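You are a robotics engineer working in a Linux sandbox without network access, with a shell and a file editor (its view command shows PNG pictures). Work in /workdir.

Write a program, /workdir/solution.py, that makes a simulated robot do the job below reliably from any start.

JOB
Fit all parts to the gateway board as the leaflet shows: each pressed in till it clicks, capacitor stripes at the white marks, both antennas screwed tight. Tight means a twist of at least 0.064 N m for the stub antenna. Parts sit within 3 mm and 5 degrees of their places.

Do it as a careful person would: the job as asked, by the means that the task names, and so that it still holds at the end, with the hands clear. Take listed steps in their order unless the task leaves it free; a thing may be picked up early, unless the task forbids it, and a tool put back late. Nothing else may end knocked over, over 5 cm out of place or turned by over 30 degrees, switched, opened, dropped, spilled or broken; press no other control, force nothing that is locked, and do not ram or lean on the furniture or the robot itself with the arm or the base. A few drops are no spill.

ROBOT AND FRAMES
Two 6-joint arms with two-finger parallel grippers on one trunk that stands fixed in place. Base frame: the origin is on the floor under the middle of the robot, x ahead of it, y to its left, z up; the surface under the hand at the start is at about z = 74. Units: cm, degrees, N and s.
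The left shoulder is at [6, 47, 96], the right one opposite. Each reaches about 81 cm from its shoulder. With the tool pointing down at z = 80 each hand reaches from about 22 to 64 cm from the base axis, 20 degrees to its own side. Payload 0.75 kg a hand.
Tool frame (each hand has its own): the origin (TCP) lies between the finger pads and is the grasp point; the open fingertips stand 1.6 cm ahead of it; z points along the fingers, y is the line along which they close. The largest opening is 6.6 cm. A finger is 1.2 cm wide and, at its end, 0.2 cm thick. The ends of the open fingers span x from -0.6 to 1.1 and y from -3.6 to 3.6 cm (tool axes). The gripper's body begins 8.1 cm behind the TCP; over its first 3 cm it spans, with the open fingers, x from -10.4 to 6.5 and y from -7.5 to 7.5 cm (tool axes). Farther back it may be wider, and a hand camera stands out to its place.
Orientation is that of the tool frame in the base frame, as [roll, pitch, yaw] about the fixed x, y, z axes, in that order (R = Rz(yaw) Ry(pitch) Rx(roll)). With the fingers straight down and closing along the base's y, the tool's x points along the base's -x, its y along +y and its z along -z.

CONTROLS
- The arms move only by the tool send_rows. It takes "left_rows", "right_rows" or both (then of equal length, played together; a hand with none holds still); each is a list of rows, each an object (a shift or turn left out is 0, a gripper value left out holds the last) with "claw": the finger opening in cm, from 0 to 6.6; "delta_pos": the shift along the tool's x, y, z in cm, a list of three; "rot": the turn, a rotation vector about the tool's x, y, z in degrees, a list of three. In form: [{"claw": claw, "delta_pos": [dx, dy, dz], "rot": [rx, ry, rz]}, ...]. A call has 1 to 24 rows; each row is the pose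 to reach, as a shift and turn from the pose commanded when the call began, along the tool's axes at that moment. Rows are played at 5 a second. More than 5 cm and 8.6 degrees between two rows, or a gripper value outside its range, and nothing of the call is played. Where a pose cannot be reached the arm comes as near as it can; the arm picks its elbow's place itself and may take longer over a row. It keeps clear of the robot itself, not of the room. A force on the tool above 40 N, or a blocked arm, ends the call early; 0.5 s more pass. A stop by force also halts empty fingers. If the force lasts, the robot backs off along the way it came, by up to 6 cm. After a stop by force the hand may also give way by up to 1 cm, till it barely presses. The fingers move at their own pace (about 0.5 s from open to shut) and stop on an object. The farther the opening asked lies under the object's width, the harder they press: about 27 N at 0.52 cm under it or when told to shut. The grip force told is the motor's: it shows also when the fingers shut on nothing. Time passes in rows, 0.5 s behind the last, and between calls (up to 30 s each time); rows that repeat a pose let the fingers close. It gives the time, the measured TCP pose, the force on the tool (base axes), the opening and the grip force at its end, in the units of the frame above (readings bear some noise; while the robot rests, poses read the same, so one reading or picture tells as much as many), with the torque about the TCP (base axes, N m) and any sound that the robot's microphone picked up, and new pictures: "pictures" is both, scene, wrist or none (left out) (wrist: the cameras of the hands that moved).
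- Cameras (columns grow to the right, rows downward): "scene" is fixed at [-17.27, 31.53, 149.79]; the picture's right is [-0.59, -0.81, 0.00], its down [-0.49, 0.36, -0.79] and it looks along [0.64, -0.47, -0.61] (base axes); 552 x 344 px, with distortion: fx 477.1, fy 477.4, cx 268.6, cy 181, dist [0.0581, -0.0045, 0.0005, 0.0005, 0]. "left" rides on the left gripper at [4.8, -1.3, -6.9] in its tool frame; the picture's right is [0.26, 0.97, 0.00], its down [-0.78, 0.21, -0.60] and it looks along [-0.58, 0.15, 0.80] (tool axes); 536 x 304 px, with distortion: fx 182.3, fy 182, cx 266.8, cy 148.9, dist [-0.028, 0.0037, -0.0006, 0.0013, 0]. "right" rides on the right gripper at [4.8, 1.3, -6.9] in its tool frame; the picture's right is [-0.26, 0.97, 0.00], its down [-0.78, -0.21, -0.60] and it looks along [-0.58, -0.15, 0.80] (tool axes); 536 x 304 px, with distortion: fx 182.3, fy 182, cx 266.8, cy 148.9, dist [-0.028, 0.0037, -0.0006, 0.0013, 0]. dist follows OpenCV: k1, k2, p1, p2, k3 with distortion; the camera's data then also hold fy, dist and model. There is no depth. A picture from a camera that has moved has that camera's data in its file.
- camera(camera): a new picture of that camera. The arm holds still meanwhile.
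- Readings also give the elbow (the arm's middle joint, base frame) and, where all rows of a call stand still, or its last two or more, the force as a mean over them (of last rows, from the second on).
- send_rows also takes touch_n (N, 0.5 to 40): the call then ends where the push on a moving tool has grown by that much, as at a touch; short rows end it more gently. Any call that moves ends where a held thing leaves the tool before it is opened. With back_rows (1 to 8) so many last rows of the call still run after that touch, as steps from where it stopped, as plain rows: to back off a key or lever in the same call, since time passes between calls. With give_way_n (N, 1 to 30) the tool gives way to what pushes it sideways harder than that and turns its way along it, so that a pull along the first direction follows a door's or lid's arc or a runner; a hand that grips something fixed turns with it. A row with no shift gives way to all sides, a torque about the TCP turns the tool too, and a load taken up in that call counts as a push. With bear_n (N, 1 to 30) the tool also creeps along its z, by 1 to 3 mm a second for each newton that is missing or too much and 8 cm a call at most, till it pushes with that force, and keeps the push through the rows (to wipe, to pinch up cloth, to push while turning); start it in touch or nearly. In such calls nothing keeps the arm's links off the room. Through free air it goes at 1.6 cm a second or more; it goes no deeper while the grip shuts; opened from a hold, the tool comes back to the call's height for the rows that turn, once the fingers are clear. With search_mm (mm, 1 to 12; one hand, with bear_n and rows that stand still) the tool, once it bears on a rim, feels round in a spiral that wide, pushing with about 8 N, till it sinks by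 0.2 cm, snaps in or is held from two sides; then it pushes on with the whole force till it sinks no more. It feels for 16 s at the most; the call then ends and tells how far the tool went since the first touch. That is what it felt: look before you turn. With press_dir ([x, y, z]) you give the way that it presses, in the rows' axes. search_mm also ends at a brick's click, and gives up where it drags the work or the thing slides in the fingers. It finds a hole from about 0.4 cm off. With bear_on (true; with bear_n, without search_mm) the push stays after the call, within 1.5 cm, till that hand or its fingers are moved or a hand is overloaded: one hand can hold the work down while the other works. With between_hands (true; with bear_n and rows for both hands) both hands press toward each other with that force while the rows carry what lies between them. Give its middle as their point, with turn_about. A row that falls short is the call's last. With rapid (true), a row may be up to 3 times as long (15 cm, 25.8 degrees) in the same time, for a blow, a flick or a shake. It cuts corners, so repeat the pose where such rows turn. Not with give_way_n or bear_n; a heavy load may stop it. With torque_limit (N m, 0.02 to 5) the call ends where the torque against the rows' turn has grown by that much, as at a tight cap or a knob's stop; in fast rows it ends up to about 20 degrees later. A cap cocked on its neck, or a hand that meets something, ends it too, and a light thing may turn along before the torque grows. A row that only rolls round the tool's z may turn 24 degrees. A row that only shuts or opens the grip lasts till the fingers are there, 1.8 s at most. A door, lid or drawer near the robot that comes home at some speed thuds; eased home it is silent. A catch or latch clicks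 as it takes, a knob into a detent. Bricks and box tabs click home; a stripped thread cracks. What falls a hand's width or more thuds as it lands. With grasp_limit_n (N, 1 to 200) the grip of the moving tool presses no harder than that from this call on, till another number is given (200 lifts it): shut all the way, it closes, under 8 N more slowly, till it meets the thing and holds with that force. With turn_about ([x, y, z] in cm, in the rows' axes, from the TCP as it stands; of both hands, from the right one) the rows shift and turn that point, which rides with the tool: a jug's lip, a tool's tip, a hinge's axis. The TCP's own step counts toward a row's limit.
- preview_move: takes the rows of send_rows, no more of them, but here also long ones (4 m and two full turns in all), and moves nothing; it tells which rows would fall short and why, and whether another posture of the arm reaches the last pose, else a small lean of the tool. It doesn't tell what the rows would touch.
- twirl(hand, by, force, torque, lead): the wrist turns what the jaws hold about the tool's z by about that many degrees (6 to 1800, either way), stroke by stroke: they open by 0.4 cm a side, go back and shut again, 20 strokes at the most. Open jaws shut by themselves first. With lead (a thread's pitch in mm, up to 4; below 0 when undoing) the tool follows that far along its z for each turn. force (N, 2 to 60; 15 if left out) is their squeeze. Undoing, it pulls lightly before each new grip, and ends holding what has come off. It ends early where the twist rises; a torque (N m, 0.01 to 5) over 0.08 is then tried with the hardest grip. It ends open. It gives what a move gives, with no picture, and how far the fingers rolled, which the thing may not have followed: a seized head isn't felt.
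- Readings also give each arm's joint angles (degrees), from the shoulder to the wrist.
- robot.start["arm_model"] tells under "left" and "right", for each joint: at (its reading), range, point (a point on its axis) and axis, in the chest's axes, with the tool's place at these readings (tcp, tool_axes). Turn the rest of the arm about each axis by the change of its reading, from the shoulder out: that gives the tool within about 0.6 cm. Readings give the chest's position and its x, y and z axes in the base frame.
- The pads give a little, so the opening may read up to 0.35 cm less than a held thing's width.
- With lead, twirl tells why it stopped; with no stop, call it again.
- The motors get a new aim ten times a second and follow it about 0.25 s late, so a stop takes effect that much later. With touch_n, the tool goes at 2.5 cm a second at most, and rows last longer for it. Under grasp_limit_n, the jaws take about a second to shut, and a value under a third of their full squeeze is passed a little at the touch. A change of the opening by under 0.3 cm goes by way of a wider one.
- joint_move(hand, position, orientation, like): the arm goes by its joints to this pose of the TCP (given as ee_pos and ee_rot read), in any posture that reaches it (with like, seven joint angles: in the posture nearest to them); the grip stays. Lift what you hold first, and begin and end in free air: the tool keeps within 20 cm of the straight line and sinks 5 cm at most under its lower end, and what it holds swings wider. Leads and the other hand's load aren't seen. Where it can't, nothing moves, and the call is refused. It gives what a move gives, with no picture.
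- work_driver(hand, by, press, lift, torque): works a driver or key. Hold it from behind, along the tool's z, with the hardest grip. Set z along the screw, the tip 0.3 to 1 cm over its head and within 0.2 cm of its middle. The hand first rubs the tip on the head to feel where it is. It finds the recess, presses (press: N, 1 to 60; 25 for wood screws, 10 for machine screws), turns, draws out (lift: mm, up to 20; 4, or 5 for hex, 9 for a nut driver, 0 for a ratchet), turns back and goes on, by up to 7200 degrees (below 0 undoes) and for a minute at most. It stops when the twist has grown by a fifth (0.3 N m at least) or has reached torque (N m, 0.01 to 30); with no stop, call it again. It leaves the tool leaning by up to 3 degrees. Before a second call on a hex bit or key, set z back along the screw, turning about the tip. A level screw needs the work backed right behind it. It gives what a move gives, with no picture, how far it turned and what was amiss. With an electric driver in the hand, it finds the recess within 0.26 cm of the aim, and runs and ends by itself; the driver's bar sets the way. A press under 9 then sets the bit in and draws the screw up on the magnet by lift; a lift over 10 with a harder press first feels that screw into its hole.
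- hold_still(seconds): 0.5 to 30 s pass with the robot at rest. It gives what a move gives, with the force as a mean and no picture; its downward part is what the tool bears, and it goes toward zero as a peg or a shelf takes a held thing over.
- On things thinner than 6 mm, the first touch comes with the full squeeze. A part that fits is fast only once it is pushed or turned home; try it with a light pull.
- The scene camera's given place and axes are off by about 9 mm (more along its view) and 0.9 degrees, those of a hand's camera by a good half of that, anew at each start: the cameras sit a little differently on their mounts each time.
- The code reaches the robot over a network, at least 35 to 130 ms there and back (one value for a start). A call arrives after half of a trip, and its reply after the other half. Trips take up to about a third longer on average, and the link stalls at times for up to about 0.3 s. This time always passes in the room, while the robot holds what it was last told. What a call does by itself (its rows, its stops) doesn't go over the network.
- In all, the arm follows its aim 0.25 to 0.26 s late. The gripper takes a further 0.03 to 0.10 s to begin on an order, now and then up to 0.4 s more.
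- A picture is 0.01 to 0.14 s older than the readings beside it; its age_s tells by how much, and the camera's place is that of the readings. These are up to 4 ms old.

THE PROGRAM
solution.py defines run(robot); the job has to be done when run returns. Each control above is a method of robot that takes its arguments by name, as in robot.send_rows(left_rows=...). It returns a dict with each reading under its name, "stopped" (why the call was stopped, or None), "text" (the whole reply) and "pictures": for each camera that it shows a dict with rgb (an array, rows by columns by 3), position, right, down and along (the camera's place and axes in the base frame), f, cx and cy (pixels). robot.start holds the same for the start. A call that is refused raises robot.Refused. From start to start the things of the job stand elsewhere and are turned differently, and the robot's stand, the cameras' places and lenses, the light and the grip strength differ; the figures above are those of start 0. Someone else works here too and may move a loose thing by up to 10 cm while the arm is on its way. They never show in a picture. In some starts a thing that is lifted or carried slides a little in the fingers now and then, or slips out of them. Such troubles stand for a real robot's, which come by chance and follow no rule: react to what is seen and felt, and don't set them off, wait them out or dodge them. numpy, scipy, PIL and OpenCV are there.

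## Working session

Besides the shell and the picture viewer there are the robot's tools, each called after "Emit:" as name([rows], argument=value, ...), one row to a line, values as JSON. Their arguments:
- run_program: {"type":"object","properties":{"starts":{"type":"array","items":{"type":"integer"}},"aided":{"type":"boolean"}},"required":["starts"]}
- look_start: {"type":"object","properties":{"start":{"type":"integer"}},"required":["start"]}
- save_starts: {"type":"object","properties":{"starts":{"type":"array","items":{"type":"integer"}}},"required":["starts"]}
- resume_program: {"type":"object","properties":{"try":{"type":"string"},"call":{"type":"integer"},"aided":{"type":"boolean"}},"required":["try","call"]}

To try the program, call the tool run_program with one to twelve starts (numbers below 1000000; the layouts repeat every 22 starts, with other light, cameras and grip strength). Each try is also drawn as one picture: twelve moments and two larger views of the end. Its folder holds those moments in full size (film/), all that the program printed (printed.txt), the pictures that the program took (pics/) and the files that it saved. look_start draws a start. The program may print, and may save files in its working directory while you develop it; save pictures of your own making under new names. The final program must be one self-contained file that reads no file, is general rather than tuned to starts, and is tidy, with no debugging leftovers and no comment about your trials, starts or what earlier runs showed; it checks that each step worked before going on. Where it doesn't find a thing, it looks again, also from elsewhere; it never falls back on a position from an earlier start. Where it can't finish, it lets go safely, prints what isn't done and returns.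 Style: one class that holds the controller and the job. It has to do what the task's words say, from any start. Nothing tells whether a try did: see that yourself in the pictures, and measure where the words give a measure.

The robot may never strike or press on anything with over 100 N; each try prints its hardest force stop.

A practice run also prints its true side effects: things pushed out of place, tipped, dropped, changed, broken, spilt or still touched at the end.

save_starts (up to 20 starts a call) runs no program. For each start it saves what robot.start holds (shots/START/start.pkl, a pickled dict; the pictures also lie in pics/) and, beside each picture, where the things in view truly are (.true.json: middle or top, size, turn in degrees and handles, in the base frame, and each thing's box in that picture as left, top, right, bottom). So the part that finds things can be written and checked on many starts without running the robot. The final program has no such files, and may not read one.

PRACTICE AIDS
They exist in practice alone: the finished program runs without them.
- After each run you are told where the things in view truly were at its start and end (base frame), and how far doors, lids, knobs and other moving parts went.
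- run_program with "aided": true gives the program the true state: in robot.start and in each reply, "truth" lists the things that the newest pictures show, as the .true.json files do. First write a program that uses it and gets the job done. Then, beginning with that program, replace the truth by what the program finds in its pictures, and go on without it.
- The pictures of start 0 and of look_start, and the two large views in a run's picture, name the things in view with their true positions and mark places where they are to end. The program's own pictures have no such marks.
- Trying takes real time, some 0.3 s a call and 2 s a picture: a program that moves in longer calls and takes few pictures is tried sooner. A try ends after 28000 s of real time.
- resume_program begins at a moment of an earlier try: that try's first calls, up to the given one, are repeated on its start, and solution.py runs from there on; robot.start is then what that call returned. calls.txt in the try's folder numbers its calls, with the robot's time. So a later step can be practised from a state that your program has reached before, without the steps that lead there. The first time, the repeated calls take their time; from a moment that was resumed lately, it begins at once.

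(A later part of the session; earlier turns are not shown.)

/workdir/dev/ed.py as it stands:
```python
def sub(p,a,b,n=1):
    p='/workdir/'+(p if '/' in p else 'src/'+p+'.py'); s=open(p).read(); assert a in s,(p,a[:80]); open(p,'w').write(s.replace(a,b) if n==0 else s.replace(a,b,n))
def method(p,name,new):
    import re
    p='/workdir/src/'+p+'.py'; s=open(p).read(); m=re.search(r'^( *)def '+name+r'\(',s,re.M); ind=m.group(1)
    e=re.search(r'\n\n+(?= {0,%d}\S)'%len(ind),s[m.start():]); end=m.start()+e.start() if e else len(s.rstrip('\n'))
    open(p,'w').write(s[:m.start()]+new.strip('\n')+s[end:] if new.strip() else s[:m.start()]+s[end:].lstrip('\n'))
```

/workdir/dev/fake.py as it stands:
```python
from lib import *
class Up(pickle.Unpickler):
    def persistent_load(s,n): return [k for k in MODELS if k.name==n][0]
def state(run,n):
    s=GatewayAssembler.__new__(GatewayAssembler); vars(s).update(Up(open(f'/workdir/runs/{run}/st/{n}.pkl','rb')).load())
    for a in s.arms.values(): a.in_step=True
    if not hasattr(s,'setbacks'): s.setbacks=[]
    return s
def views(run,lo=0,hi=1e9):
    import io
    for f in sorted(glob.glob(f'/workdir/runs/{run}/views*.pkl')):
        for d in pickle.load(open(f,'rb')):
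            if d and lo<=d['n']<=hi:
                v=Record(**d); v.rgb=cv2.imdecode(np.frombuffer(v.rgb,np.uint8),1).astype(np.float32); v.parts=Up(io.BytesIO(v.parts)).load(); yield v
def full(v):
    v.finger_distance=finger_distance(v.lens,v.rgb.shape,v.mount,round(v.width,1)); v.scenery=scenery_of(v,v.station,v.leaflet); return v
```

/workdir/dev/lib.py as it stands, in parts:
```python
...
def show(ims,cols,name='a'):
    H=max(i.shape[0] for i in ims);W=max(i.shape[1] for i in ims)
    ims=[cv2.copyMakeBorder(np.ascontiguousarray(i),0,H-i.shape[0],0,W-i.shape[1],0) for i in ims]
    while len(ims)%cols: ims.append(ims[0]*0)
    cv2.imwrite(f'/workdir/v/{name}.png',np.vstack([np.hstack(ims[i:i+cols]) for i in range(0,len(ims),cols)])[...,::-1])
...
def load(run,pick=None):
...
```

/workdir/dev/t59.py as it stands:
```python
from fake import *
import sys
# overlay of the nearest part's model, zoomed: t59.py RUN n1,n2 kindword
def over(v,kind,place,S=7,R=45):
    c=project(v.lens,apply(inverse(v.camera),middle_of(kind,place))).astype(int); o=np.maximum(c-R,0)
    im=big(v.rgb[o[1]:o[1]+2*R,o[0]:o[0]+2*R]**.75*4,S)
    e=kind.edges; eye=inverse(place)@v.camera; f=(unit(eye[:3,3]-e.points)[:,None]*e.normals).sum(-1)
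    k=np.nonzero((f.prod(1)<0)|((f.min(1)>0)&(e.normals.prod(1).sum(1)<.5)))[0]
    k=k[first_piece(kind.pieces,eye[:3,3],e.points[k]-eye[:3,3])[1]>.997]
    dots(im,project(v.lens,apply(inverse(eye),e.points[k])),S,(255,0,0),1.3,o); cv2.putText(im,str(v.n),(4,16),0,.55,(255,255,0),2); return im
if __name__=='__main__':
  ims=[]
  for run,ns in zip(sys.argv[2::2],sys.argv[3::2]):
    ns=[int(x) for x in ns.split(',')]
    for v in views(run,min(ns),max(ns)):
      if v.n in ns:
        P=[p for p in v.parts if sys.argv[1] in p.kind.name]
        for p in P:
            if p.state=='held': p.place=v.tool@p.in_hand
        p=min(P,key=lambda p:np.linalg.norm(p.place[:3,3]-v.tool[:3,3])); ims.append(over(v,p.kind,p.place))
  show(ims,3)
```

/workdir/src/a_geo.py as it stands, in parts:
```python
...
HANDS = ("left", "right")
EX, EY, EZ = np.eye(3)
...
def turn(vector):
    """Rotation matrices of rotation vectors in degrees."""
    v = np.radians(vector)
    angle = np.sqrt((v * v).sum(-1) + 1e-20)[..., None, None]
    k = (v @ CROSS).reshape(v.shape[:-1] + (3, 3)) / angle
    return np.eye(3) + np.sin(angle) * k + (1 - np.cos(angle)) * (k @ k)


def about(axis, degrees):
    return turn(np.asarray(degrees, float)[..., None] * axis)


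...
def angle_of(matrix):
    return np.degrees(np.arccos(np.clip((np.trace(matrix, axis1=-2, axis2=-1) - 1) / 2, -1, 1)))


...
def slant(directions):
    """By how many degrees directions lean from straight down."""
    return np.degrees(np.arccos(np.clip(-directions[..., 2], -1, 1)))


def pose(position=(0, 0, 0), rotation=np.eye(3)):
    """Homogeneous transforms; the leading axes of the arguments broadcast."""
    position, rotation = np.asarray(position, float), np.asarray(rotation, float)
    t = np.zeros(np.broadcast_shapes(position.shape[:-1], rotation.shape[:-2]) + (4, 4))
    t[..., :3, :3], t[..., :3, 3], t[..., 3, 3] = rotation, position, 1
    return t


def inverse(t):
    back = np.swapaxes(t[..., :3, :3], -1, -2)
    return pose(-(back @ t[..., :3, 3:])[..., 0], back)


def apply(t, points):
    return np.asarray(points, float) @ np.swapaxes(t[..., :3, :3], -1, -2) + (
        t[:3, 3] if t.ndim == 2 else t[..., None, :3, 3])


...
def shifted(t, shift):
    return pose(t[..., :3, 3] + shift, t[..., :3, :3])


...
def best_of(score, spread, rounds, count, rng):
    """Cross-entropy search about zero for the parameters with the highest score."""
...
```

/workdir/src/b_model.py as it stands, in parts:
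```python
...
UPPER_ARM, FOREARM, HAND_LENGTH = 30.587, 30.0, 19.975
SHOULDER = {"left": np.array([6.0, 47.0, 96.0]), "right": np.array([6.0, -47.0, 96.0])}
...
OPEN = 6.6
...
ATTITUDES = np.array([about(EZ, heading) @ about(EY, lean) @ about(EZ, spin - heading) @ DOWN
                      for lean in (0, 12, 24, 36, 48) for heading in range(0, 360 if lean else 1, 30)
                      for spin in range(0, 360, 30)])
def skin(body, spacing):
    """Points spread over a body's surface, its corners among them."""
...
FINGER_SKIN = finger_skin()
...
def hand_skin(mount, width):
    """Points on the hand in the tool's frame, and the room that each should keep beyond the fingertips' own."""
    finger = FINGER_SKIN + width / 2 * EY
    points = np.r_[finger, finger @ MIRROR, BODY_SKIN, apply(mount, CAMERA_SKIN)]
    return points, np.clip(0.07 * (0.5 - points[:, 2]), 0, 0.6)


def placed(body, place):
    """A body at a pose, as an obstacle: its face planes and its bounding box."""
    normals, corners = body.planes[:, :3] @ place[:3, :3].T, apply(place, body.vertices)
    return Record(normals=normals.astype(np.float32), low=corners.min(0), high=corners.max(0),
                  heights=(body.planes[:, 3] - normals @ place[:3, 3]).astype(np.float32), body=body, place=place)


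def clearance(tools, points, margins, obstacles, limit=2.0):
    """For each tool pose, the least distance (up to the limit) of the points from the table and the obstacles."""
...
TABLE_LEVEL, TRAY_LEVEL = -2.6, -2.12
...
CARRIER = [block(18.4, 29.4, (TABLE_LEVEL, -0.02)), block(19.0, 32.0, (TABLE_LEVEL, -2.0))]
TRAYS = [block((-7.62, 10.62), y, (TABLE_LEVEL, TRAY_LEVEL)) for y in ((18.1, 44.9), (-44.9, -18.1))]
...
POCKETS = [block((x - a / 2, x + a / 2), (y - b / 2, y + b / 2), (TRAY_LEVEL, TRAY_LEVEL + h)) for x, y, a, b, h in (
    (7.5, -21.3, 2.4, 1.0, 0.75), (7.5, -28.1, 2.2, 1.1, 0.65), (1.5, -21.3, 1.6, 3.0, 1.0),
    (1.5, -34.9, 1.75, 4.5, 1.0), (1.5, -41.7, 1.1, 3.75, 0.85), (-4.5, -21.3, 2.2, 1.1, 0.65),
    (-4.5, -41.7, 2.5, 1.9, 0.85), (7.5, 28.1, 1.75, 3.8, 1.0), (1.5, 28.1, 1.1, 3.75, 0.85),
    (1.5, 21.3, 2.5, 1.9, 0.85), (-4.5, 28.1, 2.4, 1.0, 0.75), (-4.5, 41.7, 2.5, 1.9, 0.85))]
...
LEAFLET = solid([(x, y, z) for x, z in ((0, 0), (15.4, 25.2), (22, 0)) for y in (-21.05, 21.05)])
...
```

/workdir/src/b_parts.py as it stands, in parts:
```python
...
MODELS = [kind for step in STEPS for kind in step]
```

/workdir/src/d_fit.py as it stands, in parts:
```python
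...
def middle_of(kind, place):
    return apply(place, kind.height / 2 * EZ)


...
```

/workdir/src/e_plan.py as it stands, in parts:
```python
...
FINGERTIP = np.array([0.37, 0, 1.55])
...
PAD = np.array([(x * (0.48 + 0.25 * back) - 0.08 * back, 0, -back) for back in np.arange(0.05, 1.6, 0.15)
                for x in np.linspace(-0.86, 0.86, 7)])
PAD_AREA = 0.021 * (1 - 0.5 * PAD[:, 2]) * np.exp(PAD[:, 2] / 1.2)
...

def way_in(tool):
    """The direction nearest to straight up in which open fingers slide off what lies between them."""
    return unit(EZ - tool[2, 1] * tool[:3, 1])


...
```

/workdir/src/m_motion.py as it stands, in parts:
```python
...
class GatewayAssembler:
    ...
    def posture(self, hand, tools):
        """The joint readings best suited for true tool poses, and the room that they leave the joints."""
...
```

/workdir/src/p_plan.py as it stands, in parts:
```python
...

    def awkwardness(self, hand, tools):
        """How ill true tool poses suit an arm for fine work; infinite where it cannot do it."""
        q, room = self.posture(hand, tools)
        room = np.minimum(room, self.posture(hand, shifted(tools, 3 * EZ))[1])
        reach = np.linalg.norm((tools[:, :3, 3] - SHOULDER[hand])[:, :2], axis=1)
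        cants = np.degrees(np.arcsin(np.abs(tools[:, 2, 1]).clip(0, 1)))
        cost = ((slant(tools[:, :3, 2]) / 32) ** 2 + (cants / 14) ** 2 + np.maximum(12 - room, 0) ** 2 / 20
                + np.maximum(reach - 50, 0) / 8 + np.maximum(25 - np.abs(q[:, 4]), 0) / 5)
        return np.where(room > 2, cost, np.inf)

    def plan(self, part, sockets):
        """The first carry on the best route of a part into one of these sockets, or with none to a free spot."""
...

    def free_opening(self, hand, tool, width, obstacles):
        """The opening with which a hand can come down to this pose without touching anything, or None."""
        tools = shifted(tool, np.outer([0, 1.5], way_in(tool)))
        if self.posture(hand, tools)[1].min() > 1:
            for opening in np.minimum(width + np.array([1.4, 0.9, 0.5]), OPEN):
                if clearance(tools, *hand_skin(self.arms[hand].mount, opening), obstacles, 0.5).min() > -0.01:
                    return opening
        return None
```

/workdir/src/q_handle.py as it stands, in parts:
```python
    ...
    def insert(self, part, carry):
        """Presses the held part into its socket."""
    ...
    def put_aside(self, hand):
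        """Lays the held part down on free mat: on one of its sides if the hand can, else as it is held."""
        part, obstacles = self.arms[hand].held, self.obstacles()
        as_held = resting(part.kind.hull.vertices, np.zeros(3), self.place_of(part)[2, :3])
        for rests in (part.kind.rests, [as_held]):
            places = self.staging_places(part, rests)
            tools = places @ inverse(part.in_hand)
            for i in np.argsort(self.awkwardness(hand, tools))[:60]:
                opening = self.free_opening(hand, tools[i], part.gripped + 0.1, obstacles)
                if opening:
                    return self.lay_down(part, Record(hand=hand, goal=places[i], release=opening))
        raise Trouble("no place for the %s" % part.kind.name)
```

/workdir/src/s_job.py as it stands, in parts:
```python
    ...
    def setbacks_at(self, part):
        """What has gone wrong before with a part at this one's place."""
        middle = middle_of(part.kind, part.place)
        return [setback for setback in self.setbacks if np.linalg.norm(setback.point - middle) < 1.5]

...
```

```bash
cd /workdir; ls runs; cat dev/x9.py dev/t62.py dev/t55.py; du -sh runs; df -h . | tail -1
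```

```text
007_start0
012_start13
012_start3
013_start0
013_start1
013_start14
013_start2
013_start7
013_start9
014_start1
014_start9
015_start1
015_start9
016_start1
017_start1
017_start9
018_start0
018_start1
018_start2
018_start3
018_start4
018_start9
019_start1
def quick(s):
    s.locate_station()
    s.calibrate_arm("right", [(0, 0, 1.5), (0, -3, 1.5), (0, 4, 1.5), (0, -8, 1.5), (-3, 8, 1.5), (3, -3, 1.5),(-3, 0, 1.5), (3, 8, 1.5)])
def blind(s):
    p=s.robot.start['pictures']['scene']; w=np.array(p['position'])+7*np.array(p['along'])
    T=pose(w+HAND_LENGTH*EX,TOOL_AXES); q=postures('left',T)[0]; q[3:]=0,-45,0
    try:
        s.swing('left',q); s.take(s.robot.camera(camera='scene')); s.take(s.robot.camera(camera='left')); log('blind',len(s.reply['truth']))
        s.swing('left',PARKED)
    except Exception as e: log('blind',e,q)
def ant(s):
    return [(np.round(apply(inverse(s.station),t.get('middle') or t.get('top')),2),{k:v for k,v in t.items() if k not in('box','name','boxes','middle','size')}) for t in s.reply.get('truth') or [] if 'anten' in t['name']][:2]
def antenna_test(s,limit):
    h='right'; a=s.arms[h]; K=MODELS[-1]
    quick(s); blind(s)
    s.perceive(s.sweep(apply(s.station,grid((-8,-4,0),(-39,-35,-31),-1)),22))
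    c=apply(s.station,(-4.4,-34.85,TRAY_LEVEL))
    s.parts=[p for p in s.parts if np.linalg.norm((middle_of(p.kind,p.place)-c)[:2])>2.5]
    p=Record(kind=K,place=pose(c),flat=True,match=1,state='loose',examined=False); s.parts.append(p)
    vp=s.viewpoint; s.viewpoint=lambda hands,*x:vp(['right'],*x)
    s.examine(p); p=[p for p in s.parts if p.kind is K][0]
    checkpoint(s)
    cy=s.plan(p,['ANT2']); s.pick(p,cy); s.insert(p,cy); checkpoint(s,'on jack')
    st=s.plan_strokes(p); log('strokes',st.hand,st.angles[[0,-1]],st.hold[:3,2]); nut=inverse(st.hold)
    s.rest(h,STROKE_OPENING)
    view=s.go_over(h,s.tool_at(h,s.stroke_path(st,p.place[:3,3])[0]),1.5); axis=(s.board_shift(view)@p.place)[:3,3]
    sr=s.robot.send_rows
    for i in range(14):
        path=s.stroke_path(st,axis); start=s.tool_at(h,path[0])@nut
        s.creep(h,start,nut); s.line_up(h,start,nut,.1); s.rest(h,0); t0=s.reply['right_ft_torque']; z0=rel(s,s.tool(h)@nut)[:3,3]; w=a.width
        tq=[]
        try:
            if limit: s.robot.send_rows=lambda **k:sr(torque_limit=limit,**k)
            for piece in np.array_split(path[1:],3):
                s.follow(h,piece,False,force=(nut,-3*EZ),look=True); tq.append((s.reply['right_ft_torque'][2],round((joints_near(h,a.command,a.q)-a.q)[5],2),round(a.force[2])))
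        except Trouble as e: log('STOP',e,s.reply['right_ft_torque']); a.in_step=True
        s.robot.send_rows=sr
        log('STROKE',i,'w',w,'z',z0,rel(s,s.tool(h)@nut)[:3,3],tq,ant(s),s.sounds)
        s.rest(h,STROKE_OPENING); back=s.stroke_path(st,axis+.3*EZ); k=np.abs(back-a.q).sum(1).argmin(); s.follow(h,back[:max(k,1)][::-1])
    s.lift(h,6.5,look=True)
def run(robot):
    s=GatewayAssembler(Spy(robot)); n=int(os.getcwd().split('start')[-1])
    try:
        if n in(1,9): antenna_test(s,0 if n==1 else 0.06)
        else:
            LIMIT[0]=1100; s.prepare()
            for step in (STEPS[2:-1]+STEPS[:2])[{0:0,2:1,3:2,4:3}[n]:]: s.fit_step(step)
    except Exception: log(traceback.format_exc())
    dump(s)
from fake import *
from t59 import over
def why(s,p):
    kind=p.kind; G=grasps_of(kind); obs=s.obstacles(p); out=[]
    for g,gr in enumerate(G):
        T=p.place@pose(gr.places[gr.cost.argmin()],gr.axes); lean=slant(T[:3,2]); cant=np.degrees(np.arcsin(abs(T[2,1])))
        if lean>85: continue
        aw=[s.awkwardness(h,T[None])[0] for h in HANDS]
        if min(aw)==np.inf: continue
        h=HANDS[np.argmin(aw)]
        tc=gr.cost+tip_costs(gr,p.place,obs+[placed(b,p.place) for b in kind.bulk[1:]],.02); T=p.place@pose(gr.places[tc.argmin()],gr.axes)
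        pts,m=hand_skin(s.arms[h].mount,gr.width+.5); P=apply(T,pts); d=np.array([(P@o.normals.T+o.heights).max(1)-m for o in obs]+[P[:,2]-74-m]); o,i=np.unravel_index(d.argmin(),d.shape)
        out.append(f"{h[0]} lean{lean:.0f} cant{cant:.0f} aw{min(aw):.0f} tip{tc.min():.1f} cl{d.min():.2f} ob{o}/{len(obs)} at{pts[i].round(1)}")
    print(kind.name,middle_of(kind,p.place),apply(inverse(s.station),middle_of(kind,p.place)),'leaflet',s.leaflet[:3,3],len(out)); print('\n'.join(out[::max(1,len(out)//14)]))
if __name__=='__main__':
  ims=[]
  for run,n,name in (('018_start0',52,'blue'),('018_start0',274,'4-way'),('018_start3',130,'capac')):
    s=state(run,n); p=[p for p in s.parts if name in p.kind.name and p.state=="loose"]; p=min(p,key=lambda p:np.linalg.norm(p.place[:3,3]-s.tool("right")[:3,3])); why(s,p)
    for v in views(run,n-1,n):
        im=big(v.rgb,1.2); ims.append(im)
        for b in p.kind.bulk: wire(im,v.lens,inverse(v.camera)@p.place,b,1.2)
  show(ims,3)
from fake import *
import sys
run=sys.argv[1]; ns=[int(x) for x in sys.argv[2].split(',')]; ims=[]
for v in views(run):
    if v.n in ns:
        im=big(v.rgb[10:250,130:450],2); cv2.putText(im,f'{v.n} {v.tag[:30]}',(4,16),0,.55,(255,255,0),2); ims.append(im)
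show(ims,3)
839M	runs
/dev/vda        252G  2.5G   79G   4% /
```

View /workdir/start0/pics/000_scene.png

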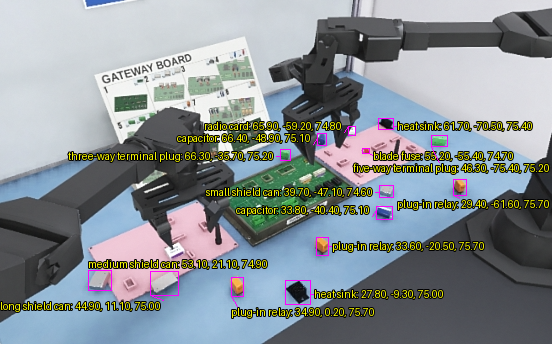

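```bash
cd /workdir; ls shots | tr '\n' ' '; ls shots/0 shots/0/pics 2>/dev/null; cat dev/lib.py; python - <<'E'
import json,glob,pickle
f=sorted(glob.glob('/workdir/shots/0/**/*.true.json',recursive=True)); print(f)
d=json.load(open(f[-1])); print(type(d), len(d)); print(str(d)[:900])
st=pickle.load(open('/workdir/dev/stations.pkl','rb')); print(type(st), list(st.items())[:1] if isinstance(st,dict) else st[:1])
E
```

```text
0 1 10 11 12 13 14 15 16 17 18 19 2 3 4 5 6 7 8 9 shots/0:
pics
start.pkl

shots/0/pics:
000_left.json
000_left.png
000_left.true.json
000_right.json
000_right.png
000_right.true.json
000_scene.json
000_scene.png
000_scene.true.json
import os,glob; os.environ['OPENBLAS_NUM_THREADS']='1'
exec(''.join(open(f).read() for f in sorted(glob.glob('/workdir/src/[a-y]_*.py'))))
import pickle,json,time
from scipy.optimize import least_squares
np.set_printoptions(precision=3,suppress=True,linewidth=170)
def show(ims,cols,name='a'):
    H=max(i.shape[0] for i in ims);W=max(i.shape[1] for i in ims)
    ims=[cv2.copyMakeBorder(np.ascontiguousarray(i),0,H-i.shape[0],0,W-i.shape[1],0) for i in ims]
    while len(ims)%cols: ims.append(ims[0]*0)
    cv2.imwrite(f'/workdir/v/{name}.png',np.vstack([np.hstack(ims[i:i+cols]) for i in range(0,len(ims),cols)])[...,::-1])
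def big(rgb,s): return cv2.resize(np.clip(rgb,0,255).astype(np.uint8),None,fx=s,fy=s,interpolation=cv2.INTER_CUBIC)
def dots(im,uv,s,c=(255,0,0),r=1,o=(0,0)):
    for u in np.reshape(uv,(-1,2)): cv2.circle(im,tuple((((u-o+.5)*s-.5)*16).round().astype(int).tolist()),int(r*16),c,-1,cv2.LINE_AA,4)
def wire(im,lens,T,body,s,c=(255,0,0),o=(0,0),vis=True):
    eye=inverse(T)[:3,3]; f=body.planes[:,:3]@eye+body.planes[:,3]>0
    for (a,b),sd in zip(body.lines,body.sides):
        if vis and not f[sd].any(): continue
        if f[sd].all() and body.planes[sd[0],:3]@body.planes[sd[1],:3]>.9: continue
        P=apply(T,np.linspace(a,b,12)); P=P[(P[:,2]>.5)&(np.abs(P[:,:2]).max(1)<2.5*P[:,2])]
        if len(P)>1: cv2.polylines(im,[(((project(lens,P)-o+.5)*s-.5)*16).round().astype(np.int32)],False,c,1,cv2.LINE_AA,4)
def load(run,pick=None):
    L=pickle.load(open(f'/workdir/runs/{run}/log.pkl','rb')); V=[]; masks={}
    if 'views' not in L: L['views']=[d for f in sorted(glob.glob(f'/workdir/runs/{run}/views*.pkl')) for d in pickle.load(open(f,'rb'))]
    for d in (L['views'] if pick is None else [L['views'][i] for i in pick]):
        a=L['arms'][d['hand']]; v=Record(**d)
        if isinstance(v.rgb,bytes): v.rgb=cv2.imdecode(np.frombuffer(v.rgb,np.uint8),1)
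        v.rgb=v.rgb.astype(np.float32)
        v.tool=(a['base'] if 'base' in a else pose(a['shift']))@forward(v.hand,v.q+a['offsets']); v.camera=v.tool@a['mount']; k=(v.hand,round(v.width,1))
        if k not in masks: masks[k]=finger_distance(v.lens,v.rgb.shape,a['mount'],k[1])
        v.finger_distance=masks[k]; V.append(v)
    return L,V
def orthos(V,z,x0,x1,y0,y1,res,frame=np.eye(4)):
    X,Y=np.meshgrid(np.arange(x1,x0,-1/res),np.arange(y1,y0,-1/res),indexing='ij'); P=apply(frame,np.stack([X,Y,X*0+z],-1)); best=X*0; out=np.zeros(X.shape+(3,))
    for v in V:
        l=apply(inverse(v.camera),P); uv=project(v.lens,l); d=P-v.camera[:3,3]; w=np.abs(d[...,2])/np.linalg.norm(d,axis=-1)**3*in_picture(v.rgb,uv,1)*(l[...,2]>1)*(sample(v.finger_distance,uv)>1)
        m=w>best; out[m]=sample(v.rgb,uv)[m]; best[m]=w[m]
    return out.clip(0,255).astype(np.uint8)
def revive(L):
    s=GatewayAssembler.__new__(GatewayAssembler); s.station=L['station']; s.leaflet=L.get('leaflet',s.station@pose([22,0,-2.8])); s.arms={h:Record(**{"masks":{},"held":None,"mat_colours":[],**a}) for h,a in L["arms"].items()}; s.parts=[]; s.calibration=L['calibration']; s.rng=np.random.default_rng(0); return s
def recal(run,verbose=False,dz=0):
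    L,V=load(run); s=revive(L); s.station=shifted(s.station,dz*EZ); s.leaflet=shifted(s.leaflet,0*EZ)
    for a in s.arms.values(): a.base=shifted(a.base,dz*EZ)
    for a in s.arms.values(): a.board_fits=[]
    for v in V:
        if v.tag=='cal':
            s.place_view(v); f=measure_board(v,inverse(s.station)@v.camera,(.3,.3,.3,.7,.7,.7),s.board_blockers(v),s.rng)
            if verbose: print(v.hand,f.found,f.tried,np.sqrt(np.diag(np.linalg.inv(f.information+1e-6*np.eye(6)))))
            if f.found>=50 and f.found>=.6*f.tried: s.arms[v.hand].board_fits.append(Record(q=v.q,camera=f.camera,weight=weight_root(f.information,(.03,)*3+(.08,)*3)))
    s.calibrate(); s.calibrate()
    for v in V: s.place_view(v)
    return s,V
['/workdir/shots/0/pics/000_left.true.json', '/workdir/shots/0/pics/000_right.true.json', '/workdir/shots/0/pics/000_scene.true.json']
<class 'dict'> 2
{'time_s': 0.0, 'things': [{'name': 'medium shield can', 'centre': [53.1, 21.1, 74.9], 'size': [3.7, 2.9, 1.2], 'yaw': 135.0, 'tilt': 9, 'foot_top_z': [74.0, 75.9], 'box': [88, 270, 111, 290]}, {'name': 'small shield can', 'centre': [39.7, -47.1, 74.6], 'size': [2.7, 2.7, 1.2], 'yaw': 29.0, 'tilt': 0, 'foot_top_z': [74.0, 75.2], 'box': [379, 185, 393, 197]}, {'name': 'long shield can', 'centre': [44.9, 11.1, 75.0], 'size': [4.9, 2.5, 1.2], 'yaw': -87.0, 'tilt': 18, 'foot_top_z': [74.0, 76.0], 'box': [150, 271, 178, 295]}, {'name': 'heat sink', 'centre': [61.7, -70.5, 75.4], 'size': [4.4, 2.6, 2.0], 'yaw': -7.0, 'tilt': 16, 'foot_top_z': [74.0, 76.8], 'box': [378, 118, 393, 129]}, {'name': 'heat sink', 'centre': [27.8, -9.3, 75.0], 'size': [4.4, 2.6, 2.0], 'yaw': -2.0, 'tilt': 0, 'foot_top_z': [74.0, 76.0], 'box': [285, 280, 310, 304]}, {'name': 'blade fuse', 'centre': [55.2, -55.4, 74.7]
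<class 'dict'> [(0, array([[ 9.99999556e-01, -9.42049173e-04,  0.00000000e+00,
         5.50943383e+01],
       [ 9.42049173e-04,  9.99999556e-01,  0.00000000e+00,
        -2.50978114e+01],
       [ 0.00000000e+00,  0.00000000e+00,  1.00000000e+00,
         7.66000000e+01],
       [ 0.00000000e+00,  0.00000000e+00,  0.00000000e+00,
         1.00000000e+00]]))]
```

```bash
cd /workdir/dev; cat > t63.py <<'E'
from lib import *
st=pickle.load(open('stations.pkl','rb'))
ALL=[]
for n in range(20):
    T={}
    for f in glob.glob(f'/workdir/shots/{n}/pics/*.true.json'):
        for t in json.load(open(f))['things']: T[t['name'],tuple(t['centre'])]=t
    for t in T.values():
        if 'board' in t['name'] or 'tray' in t['name'] or 'leaf' in t['name']: continue
        c=np.array(t['centre']); t['n']=n; t['loc']=apply(inverse(st[n]),c); t['r']=min(np.linalg.norm((c-SHOULDER[h])[:2]) for h in HANDS); ALL.append(t)
if __name__=='__main__':
    print(len(ALL)); print(np.histogram([t['r'] for t in ALL],[0,30,50,60,64,68,71,74,77,90])[0])
    print([(n,*st[n][:2,3].round().astype(int).tolist()) for n in range(20)])
    for t in sorted(ALL,key=lambda t:-t['r'])[:34]: print(t['n'],t['name'][:16],'r%.0f'%t['r'],t['loc'].round(0),'yaw',t['yaw'],'tilt',t['tilt'])
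    im=np.full((620,1000,3),255,np.uint8); P=lambda x,y:(int(500-y*8),int(300-x*8))
    for b in TRAYS+CARRIER:
        lo,hi=b.vertices.min(0),b.vertices.max(0); cv2.rectangle(im,P(*lo[:2]),P(*hi[:2]),(0,0,0))
    for t in ALL: cv2.circle(im,P(*t['loc'][:2]),5,(255,0,0) if t['r']>70 else (255,160,0) if t['r']>64 else (0,0,255),-1)
    show([im],1)
E
python t63.py
```

```text
320
[ 25 130  85  34  24  19   3   0   0]
[(0, 55, -25), (1, 48, -30), (2, 48, -32), (3, 49, -20), (4, 53, -29), (5, 52, -35), (6, 48, -29), (7, 48, -18), (8, 48, -29), (9, 47, -24), (10, 53, -27), (11, 48, -10), (12, 48, -12), (13, 56, -25), (14, 47, -9), (15, 48, -21), (16, 47, -8), (17, 48, -20), (18, 53, -23), (19, 46, -31)]
13 plug-in relay r72 [11. 33. -2.] yaw -172.0 tilt 90
5 long shield can r72 [17. 23. -2.] yaw 27.0 tilt 0
10 long shield can r71 [13. 19. -2.] yaw -140.0 tilt 0
5 heat sink r71 [ 15. -49.  -2.] yaw 139.0 tilt 0
17 plug-in relay r70 [14. 26. -2.] yaw -117.0 tilt 90
16 small shield can r70 [15.  3. -2.] yaw -168.0 tilt 0
18 four-way termina r70 [17.  6. -1.] yaw -36.0 tilt 0
0 four-way termina r70 [14.  8. -1.] yaw -12.0 tilt 0
1 long shield can r70 [13. 34. -2.] yaw 37.0 tilt 6
4 blade fuse r70 [ 22. -24.  -2.] yaw -115.0 tilt 87
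11 heat sink r69 [21. 28. -2.] yaw 51.0 tilt 0
15 medium shield ca r69 [15. 30. -2.] yaw -170.0 tilt 0
9 plug-in relay r69 [ 28. -24.  -1.] yaw 8.0 tilt 0
13 heat sink r69 [ 1. 26. -1.] yaw -23.0 tilt 0
1 plug-in relay r69 [14. 24. -1.] yaw -148.0 tilt 0
19 plug-in relay r69 [13. 29. -0.] yaw -158.0 tilt 0
10 blade fuse r69 [16. 10. -2.] yaw 88.0 tilt 87
14 four-way termina r69 [16. 16. -1.] yaw 63.0 tilt 0
18 small shield can r69 [18. -0. -2.] yaw 138.0 tilt 0
4 five-way termina r69 [ 22. -17.  -1.] yaw -43.0 tilt 0
3 four-way termina r68 [13. 28. -2.] yaw 88.0 tilt 90
13 long shield can r68 [14.  3. -2.] yaw -81.0 tilt 0
10 four-way termina r68 [ 4. 29. -1.] yaw 43.0 tilt 0
5 medium shield ca r67 [18.  8. -2.] yaw -134.0 tilt 0
3 capacitor r67 [ 24. -17.  -2.] yaw -68.0 tilt 90
11 plug-in relay r67 [13. 20. -1.] yaw 9.0 tilt 0
15 plug-in relay r67 [ 6. 22. -0.] yaw 131.0 tilt 0
17 four-way termina r67 [14. 10. -1.] yaw 59.0 tilt 0
3 long shield can r67 [17.  3. -2.] yaw -95.0 tilt 0
8 plug-in relay r67 [ 20. -39.  -1.] yaw 178.0 tilt 0
6 four-way termina r66 [14. 17. -1.] yaw -142.0 tilt 0
8 plug-in relay r66 [16. 14. -1.] yaw 67.0 tilt 0
10 five-way termina r66 [16. -1. -1.] yaw 104.0 tilt 0
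2 heat sink r65 [13. 19. -2.] yaw 52.0 tilt 0
```

View /workdir/v/a.png

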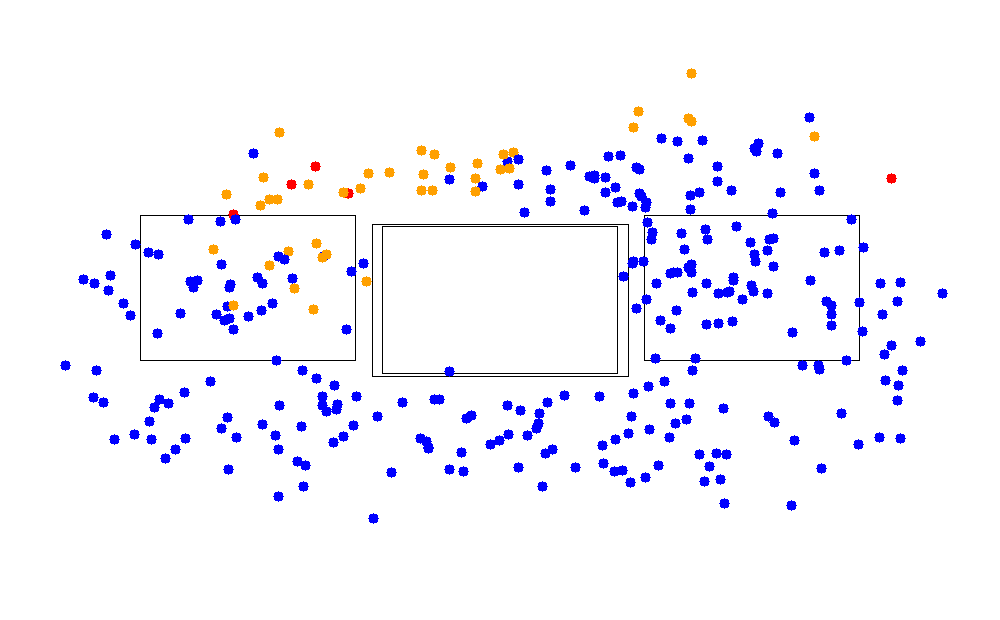

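```bash
cd /workdir; python - <<'E'
import sys; sys.path.insert(0,'dev')
from ed import *
method('p_plan','free_opening','''
    def free_opening(self, hand, tool, width, obstacles):
        """The opening with which a hand can come down to this pose and close without touching anything, or None."""
        tools = shifted(tool, np.outer([0, 1.5], way_in(tool)))

        def free(opening):
            return clearance(tools, *hand_skin(self.arms[hand].mount, opening), obstacles, 0.5).min() > -0.01

        if self.posture(hand, tools)[1].min() > 1 and free(width):
            return next(filter(free, np.minimum(width + np.array([1.4, 0.9, 0.5]), OPEN)), None)
        return None

    def plan_snatch(self, part):
        """A rough grasp, askew if need be, for a part that lies where no proper one is possible."""
        kind, obstacles = part.kind, self.obstacles(part)
        points, margins = hand_skin(np.eye(4), 0)
        finger = np.arange(len(FINGER_SKIN))

        def holds(hand, start, steps):
            axes = turn(steps[:, :3]) @ start
            spans = kind.hull.vertices @ axes[:, :, 1].T
            tips = kind.bulk[0].vertices.mean(0) + (axes[:, :, ::2] @ steps[:, 3:, None])[..., 0]
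            tips += axes[:, :, 1] * ((spans.min(0) + spans.max(0)) / 2 - (tips * axes[:, :, 1]).sum(1))[:, None]
            hold, opening = pose(tips, axes) @ pose(-FINGERTIP), np.ptp(spans, axis=0) + 0.8
            tools = part.place @ hold
            room = clearance(tools, *(rows[2 * len(finger):] for rows in hand_skin(self.arms[hand].mount, 0)), obstacles, 0.3)
            for side in (1, -1):
                room = np.minimum(room, clearance(tools @ pose(np.outer(side * opening / 2, EY)), points[finger] * (1, side, 1),
                                                  margins[finger], obstacles, 0.3))
            flaws = (np.maximum(-room, 0) + np.maximum(opening - OPEN, 0) + np.maximum(4 - self.reach_room(hand, tools), 0) / 10)
            cost = askew_cost(kind, hold) + (np.abs(tools[:, 2, 1]) / 0.3) ** 2 + 3 * (0.3 - room) + 60 * flaws
            for setback in self.setbacks_at(part):
                cost += 4 * (setback.hand == hand and angle_of(tools[:, :3, :3] @ setback.axes.T) < 20)
            return cost, hold, opening, flaws

        options = []
        for hand in HANDS:
            starts = part.place[:3, :3].T @ ATTITUDES
            starts = starts[self.posture(hand, pose(middle_of(kind, part.place), ATTITUDES) @ pose(-FINGERTIP))[1] > 0]
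            if len(starts):
                for start in starts[np.argsort(holds(hand, starts, np.tile([0, 0, 0, 0, 0.2], (len(starts), 1)))[0])[:6]]:
                    step = best_of(lambda steps: -holds(hand, start, steps)[0], (8, 8, 8, 0.4, 0.4), 8, 80, self.rng)[0]
                    cost, hold, opening, flaws = (value[0] for value in holds(hand, start, step[None]))
                    if flaws < 0.08 and cost < 30:
                        options.append(Record(cost=cost, hand=hand, hold=hold, opening=min(opening, OPEN), width=None))
        return min(options, key=lambda option: option.cost, default=None)
''')
sub('p_plan','''    def awkwardness(''','''    def reach_room(self, hand, tools):
        """The room that true tool poses leave the joints, in degrees; beyond reach it falls with the distance."""
        wrists = apply(inverse(self.arms[hand].base), tools[:, :3, 3] - HAND_LENGTH * tools[:, :3, 2])
        beyond = np.linalg.norm(wrists - SHOULDER[hand], axis=1) - UPPER_ARM - FOREARM
        return np.where(beyond > 0, -15 - 5 * beyond, self.posture(hand, tools)[1])

    def awkwardness(''')
sub('e_plan','''def way_in(''','''def askew_cost(kind, holds):
    """How unsure holds are that need not be square to a part: by their skew and by the pads' share on its body."""
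    body, closing = kind.bulk[0], holds[:, :3, 1]
    squareness = closing @ body.planes[:, :3].T
    face = body.planes[squareness.argmax(1)]
    spots = apply(holds, FINGERTIP + PAD) @ body.planes[:, :3].T + body.planes[:, 3]
    reach = -spots / np.where(np.abs(squareness) < 1e-6, 1e-6, squareness)[:, None]
    chords = (np.where(squareness[:, None] > -1e-6, reach, np.inf).min(2)
              - np.where(squareness[:, None] > -1e-6, -np.inf, reach).max(2))
    width = np.ptp(face[:, :3] @ body.vertices.T, axis=1)[:, None]
    area = (np.clip(4 * (chords / width - 0.6), 0, 1) * PAD_AREA).sum(1)
    off_middle = (inverse(holds) @ np.r_[body.vertices.mean(0), 1])[:, :3] - FINGERTIP + 0.4 * EZ
    return ((slant(-squareness.max(1)[:, None] * EZ) / 18) ** 2 + 25 * np.maximum(1 - area / 0.7, 0) ** 2
            + 2 * np.linalg.norm(off_middle[:, ::2], axis=1) + 3 * closing[:, 2] ** 2)


def way_in(''')
E
cd dev; cat > t64.py <<'E'
from fake import *
from t63 import ALL,st
import sys
s=state('018_start0',52); rng=np.random.default_rng(int(sys.argv[1]))
for a in s.arms.values(): a.base=np.eye(4); a.held=None
NAME={'medium':'medium','small':'small','long':'long','heat':'heat','blade':'fuse','three':'3-','four':'4-','five':'5-','plug':'relay','capacitor':'capac','radio':'card','stub':'anten'}
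def mk(t):
    w=t['name'].replace('-',' ').split()[0]; kind=[k for k in MODELS if NAME[w] in k.name][0]
    hs=np.array([np.ptp(apply(r,kind.hull.vertices)[:,2]) for r in kind.rests]); h=np.ptp(t['foot_top_z'])
    i=np.argmin(np.abs(hs-h)+rng.uniform(0,.1,len(hs))); c=np.array(t['centre']); P=pose((c[0],c[1],74),about(EZ,rng.uniform(0,360)))@kind.rests[i]
    sk=skin(kind.hull,.4); ob=[placed(b,s.station) for b in CARRIER+TRAYS+POCKETS]
    for _ in range(40):
        if clearance(P[None],sk,np.zeros(len(sk)),ob)[0]>-.03: break
        P=shifted(P,.06*EZ)
    return Record(kind=kind,place=P,flat=True,match=1,state='loose',examined=True,t=t)
if __name__=='__main__':
  R=[]
  for n in range(int(sys.argv[2]),20,2):
    s.station=st[n]; s.parts=[mk(t) for t in ALL if t['n']==n]; s.setbacks=[]
    for _ in range(100):
        s.leaflet=s.station@pose([20.5,rng.uniform(-12,12),TABLE_LEVEL]); L=placed(LEAFLET,s.leaflet)
        if all((L.normals@p.place[:3,3]+L.heights).max()>2 for p in s.parts): break
    for p in s.parts:
        t0=time.time(); c=s.plan(p,p.kind.sockets[:1]); t1=time.time(); k=0
        if c is None:
            c=s.plan_snatch(p); k=1+(c is None); T=p.place@c.hold if c else None
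            print(n,p.kind.name,'r%.0f'%p.t['r'],p.t['loc'].round(0),'z%.1f'%(apply(p.place,p.kind.hull.vertices)[:,2].min()-74),'%.1fs %.1fs'%(t1-t0,time.time()-t1),'NONE' if c is None else f"cost {c.cost:.1f} lean {slant(T[:3,2]):.0f} cant {np.degrees(np.arcsin(T[2,1])):.0f} y{c.hold[:3,1].round(2)}",flush=True)
        R.append((k,t1-t0,getattr(c,'more',0)))
  R=np.array(R); print(np.bincount(R[:,0].astype(int)),R[:,1].mean(),np.bincount(R[:,2].astype(int)))
E
(python t64.py 0 0 > o0.txt 2>&1 &  python t64.py 0 1 > o1.txt 2>&1; wait); cat o0.txt o1.txt
```

```text
0 medium can r54 [-2. 46. -2.] z0.5 1.5s 1.0s cost 0.0 lean 47 cant -0 y[ 1.   -0.01  0.  ]
0 red fuse r64 [ 2. 17. -2.] z0.6 0.0s 1.3s cost 6.4 lean 24 cant -4 y[-0.98 -0.06 -0.2 ]
2 small can r41 [ -1. -22.  -2.] z0.5 0.1s 1.2s cost 0.3 lean 1 cant 0 y[ 0. -1. -0.]
2 long can r50 [-21.  34.  -2.] z0.0 0.3s 1.6s cost 0.2 lean 2 cant 0 y[ 1.   -0.01 -0.  ]
4 medium can r46 [-13.  43.  -2.] z0.0 0.1s 1.0s cost 0.2 lean 2 cant -0 y[-0.02  1.    0.  ]
4 small can r59 [  6. -42.  -2.] z0.5 0.1s 0.6s cost 0.2 lean 2 cant -0 y[ 0.02 -1.    0.  ]
4 5-way plug r69 [ 22. -17.  -1.] z0.0 0.1s 0.6s cost 0.1 lean 50 cant 2 y[-1.   -0.06  0.04]
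6 medium can r62 [-0. 28. -2.] z1.3 0.1s 1.8s cost 0.0 lean 35 cant -1 y[-0.02 -1.    0.01]
6 small can r60 [16. -6. -2.] z0.0 0.1s 0.9s cost 0.3 lean 2 cant -0 y[1.   0.02 0.  ]
6 long can r60 [14.  2. -2.] z0.0 0.1s 0.9s cost 0.3 lean 6 cant -0 y[ 1.   -0.04  0.  ]
6 heat sink r49 [-16.  35.  -2.] z0.0 8.5s 1.2s cost 0.0 lean 40 cant -0 y[-0.  1.  0.]
8 medium can r32 [-19.   5.  -2.] z0.0 0.1s 0.5s cost 0.2 lean 2 cant -0 y[-0.02  1.    0.  ]
8 small can r45 [  1. -28.  -2.] z0.5 0.1s 0.6s cost 0.2 lean 2 cant 0 y[ 0.01  1.   -0.  ]
8 heat sink r62 [ 5. 22. -1.] z0.5 5.9s 1.7s cost 0.0 lean 27 cant -0 y[-1.   -0.01  0.01]
8 orange radio card r62 [ 16. -39.  -2.] z0.0 0.1s 0.7s cost 3.5 lean 9 cant 0 y[-0.    0.02 -1.  ]
10 medium can r44 [-19.  41.  -2.] z0.0 0.1s 1.4s cost 0.2 lean 2 cant 0 y[ 0. -1. -0.]
10 long can r71 [13. 19. -2.] z0.0 0.1s 0.8s cost 1.4 lean 46 cant 0 y[ 0.22  0.98 -0.01]
10 heat sink r49 [  2. -26.  -1.] z0.5 10.5s 1.0s cost 0.0 lean 30 cant -0 y[-1.  0.  0.]
12 medium can r48 [-2. 31. -2.] z0.5 0.1s 1.0s cost 0.2 lean 2 cant -0 y[-0.  1.  0.]
12 long can r57 [ 5. 27. -2.] z1.5 0.3s 1.3s cost 0.0 lean 6 cant -0 y[0. 1. 0.]
12 heat sink r33 [-21.  -9.  -2.] z0.0 10.1s 1.8s cost 0.0 lean 35 cant -0 y[-1.   -0.02  0.  ]
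14 medium can r50 [ 4. 35. -2.] z0.5 0.1s 0.6s cost 0.2 lean 2 cant 0 y[-1.    0.01 -0.  ]
14 long can r26 [-17.  46.  -2.] z0.0 0.1s 0.8s cost 0.2 lean 2 cant 0 y[ 0.01  1.   -0.  ]
16 medium can r55 [-12.   8.  -2.] z0.0 0.1s 1.8s cost 0.2 lean 2 cant 0 y[-1.  0. -0.]
16 small can r70 [15.  3. -2.] z0.0 0.1s 1.0s cost 0.8 lean 36 cant -0 y[0.08 1.   0.  ]
16 long can r43 [-14.  22.  -2.] z0.0 0.1s 1.6s cost 0.2 lean 2 cant -0 y[-1.   -0.01  0.  ]
16 heat sink r30 [-15. -23.  -2.] z0.0 10.9s 0.8s cost 0.0 lean 27 cant 0 y[ 0.  1. -0.]
16 red fuse r54 [ 5. 28. -2.] z0.5 0.5s 1.2s cost 8.5 lean 2 cant 0 y[-0.02  0.06 -1.  ]
18 small can r69 [18. -0. -2.] z0.0 0.1s 0.7s cost 1.3 lean 42 cant 0 y[ 0.22 -0.98 -0.  ]
18 long can r42 [-14.   4.  -2.] z0.0 0.1s 1.5s cost 0.3 lean 2 cant 0 y[-1.   -0.01 -0.  ]
18 heat sink r61 [-1. 30. -1.] z0.5 7.7s 1.6s cost 0.0 lean 39 cant 0 y[-1.    0.01 -0.01]
18 red fuse r48 [  1. -32.  -2.] z0.5 0.2s 0.7s cost 8.5 lean 2 cant -0 y[ 0.01 -0.06  1.  ]
18 4-way plug r70 [17.  6. -1.] z0.0 0.1s 0.6s cost 0.4 lean 46 cant -5 y[ 0.14  0.99 -0.08]
[127  33] 2.863409249484539 [86 62 10  2]
1 medium can r51 [ 2. 51. -2.] z0.0 1.5s 1.1s cost 0.2 lean 2 cant 0 y[-0. -1. -0.]
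1 long can r70 [13. 34. -2.] z0.0 1.9s 1.1s cost 0.8 lean 53 cant -0 y[-1.   -0.09 -0.  ]
1 heat sink r62 [ 20. -22.  -2.] z0.0 12.7s 0.8s cost 0.0 lean 40 cant -0 y[-1.  0.  0.]
1 relay r69 [14. 24. -1.] z0.0 0.3s 0.8s cost 0.1 lean 42 cant -1 y[1.   0.08 0.02]
3 small can r55 [ 12. -18.  -2.] z0.5 0.1s 1.0s cost 0.0 lean 11 cant -1 y[-0.02 -1.    0.01]
3 long can r67 [17.  3. -2.] z0.0 0.1s 0.9s cost 0.6 lean 28 cant 0 y[-0.03 -1.   -0.  ]
5 small can r56 [ -0. -45.  -2.] z0.5 0.1s 0.6s cost 0.1 lean 4 cant -3 y[-0.03  1.    0.06]
5 long can r72 [17. 23. -2.] z0.0 0.1s 0.6s cost 1.0 lean 52 cant 0 y[-0.17 -0.99 -0.  ]
5 heat sink r71 [ 15. -49.  -2.] z0.0 0.1s 0.6s cost 0.2 lean 53 cant 1 y[ 0.12  0.99 -0.02]
7 medium can r64 [12. 30. -2.] z0.5 0.1s 0.6s cost 0.0 lean 33 cant -1 y[ 1.   -0.01  0.02]
7 small can r65 [16. -0. -2.] z0.0 0.1s 0.7s cost 0.6 lean 17 cant 0 y[-1. -0. -0.]
7 long can r54 [-16.  18.  -2.] z0.0 0.1s 1.3s cost 0.2 lean 2 cant -0 y[-1.   -0.01  0.  ]
9 long can r62 [17. -1. -2.] z0.0 0.1s 0.7s cost 0.3 lean 8 cant -0 y[-1.   -0.01  0.  ]
9 heat sink r55 [ 6. 43. -1.] z0.5 8.7s 0.5s cost 0.0 lean 20 cant 0 y[ 1.  0. -0.]
9 red fuse r63 [15.  6. -2.] z0.0 0.0s 0.7s cost 10.8 lean 15 cant -0 y[-0.24  0.05 -0.97]
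9 relay r69 [ 28. -24.  -1.] z0.0 0.2s 0.8s cost 0.7 lean 53 cant -4 y[ 0.23  0.97 -0.07]
11 long can r39 [-21.  24.  -2.] z0.0 0.1s 1.1s cost 0.3 lean 3 cant 0 y[ 1.   -0.01 -0.  ]
11 heat sink r61 [ 19. -32.  -2.] z0.0 8.4s 0.6s cost 0.0 lean 11 cant -0 y[ 0.   -1.    0.01]
11 heat sink r69 [21. 28. -2.] z0.0 8.5s 0.8s cost 0.0 lean 53 cant 1 y[-1.    0.04 -0.02]
13 small can r55 [ -5. -53.  -2.] z0.0 0.1s 0.8s cost 0.2 lean 2 cant 0 y[-0.02 -1.   -0.  ]
13 heat sink r69 [ 1. 26. -1.] z1.3 8.1s 1.7s cost 0.0 lean 44 cant -1 y[0.02 1.   0.01]
13 relay r72 [11. 33. -2.] z0.5 0.2s 0.6s cost 0.3 lean 53 cant -3 y[-1.   -0.06 -0.04]
15 medium can r69 [15. 30. -2.] z0.0 0.1s 0.8s cost 0.6 lean 38 cant 0 y[ 0.  1. -0.]
15 heat sink r35 [-20.  42.  -2.] z0.0 12.3s 1.5s cost 0.0 lean 28 cant -0 y[1.   0.01 0.  ]
17 medium can r63 [10. 33. -2.] z0.5 0.1s 0.7s cost 0.4 lean 10 cant -0 y[ 0.01 -1.    0.  ]
17 small can r50 [  6. -41.  -2.] z0.5 0.1s 0.7s cost 0.2 lean 2 cant -0 y[-0.01  1.    0.  ]
17 long can r46 [-19.  28.  -2.] z0.0 0.1s 1.0s cost 0.2 lean 2 cant -0 y[ 0. -1.  0.]
17 relay r70 [14. 26. -2.] z0.0 0.1s 0.6s cost 3.3 lean 39 cant 0 y[ 0.03  0.   -1.  ]
19 medium can r37 [-17.  48.  -2.] z0.0 0.1s 0.9s cost 0.3 lean 2 cant -0 y[-1.   -0.01  0.  ]
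19 heat sink r40 [-15.  15.  -2.] z0.0 7.3s 1.0s cost 0.0 lean 10 cant 1 y[ 1.    0.   -0.01]
19 red fuse r60 [18. -2. -2.] z0.0 0.0s 0.9s cost 5.6 lean 2 cant -1 y[-1.   -0.03  0.01]
19 red fuse r64 [19. 10. -2.] z0.0 0.1s 0.9s cost 10.7 lean 16 cant 0 y[ 0.15  0.05 -0.99]
[128  32] 3.2957320392131804 [80 63 15  2]
```

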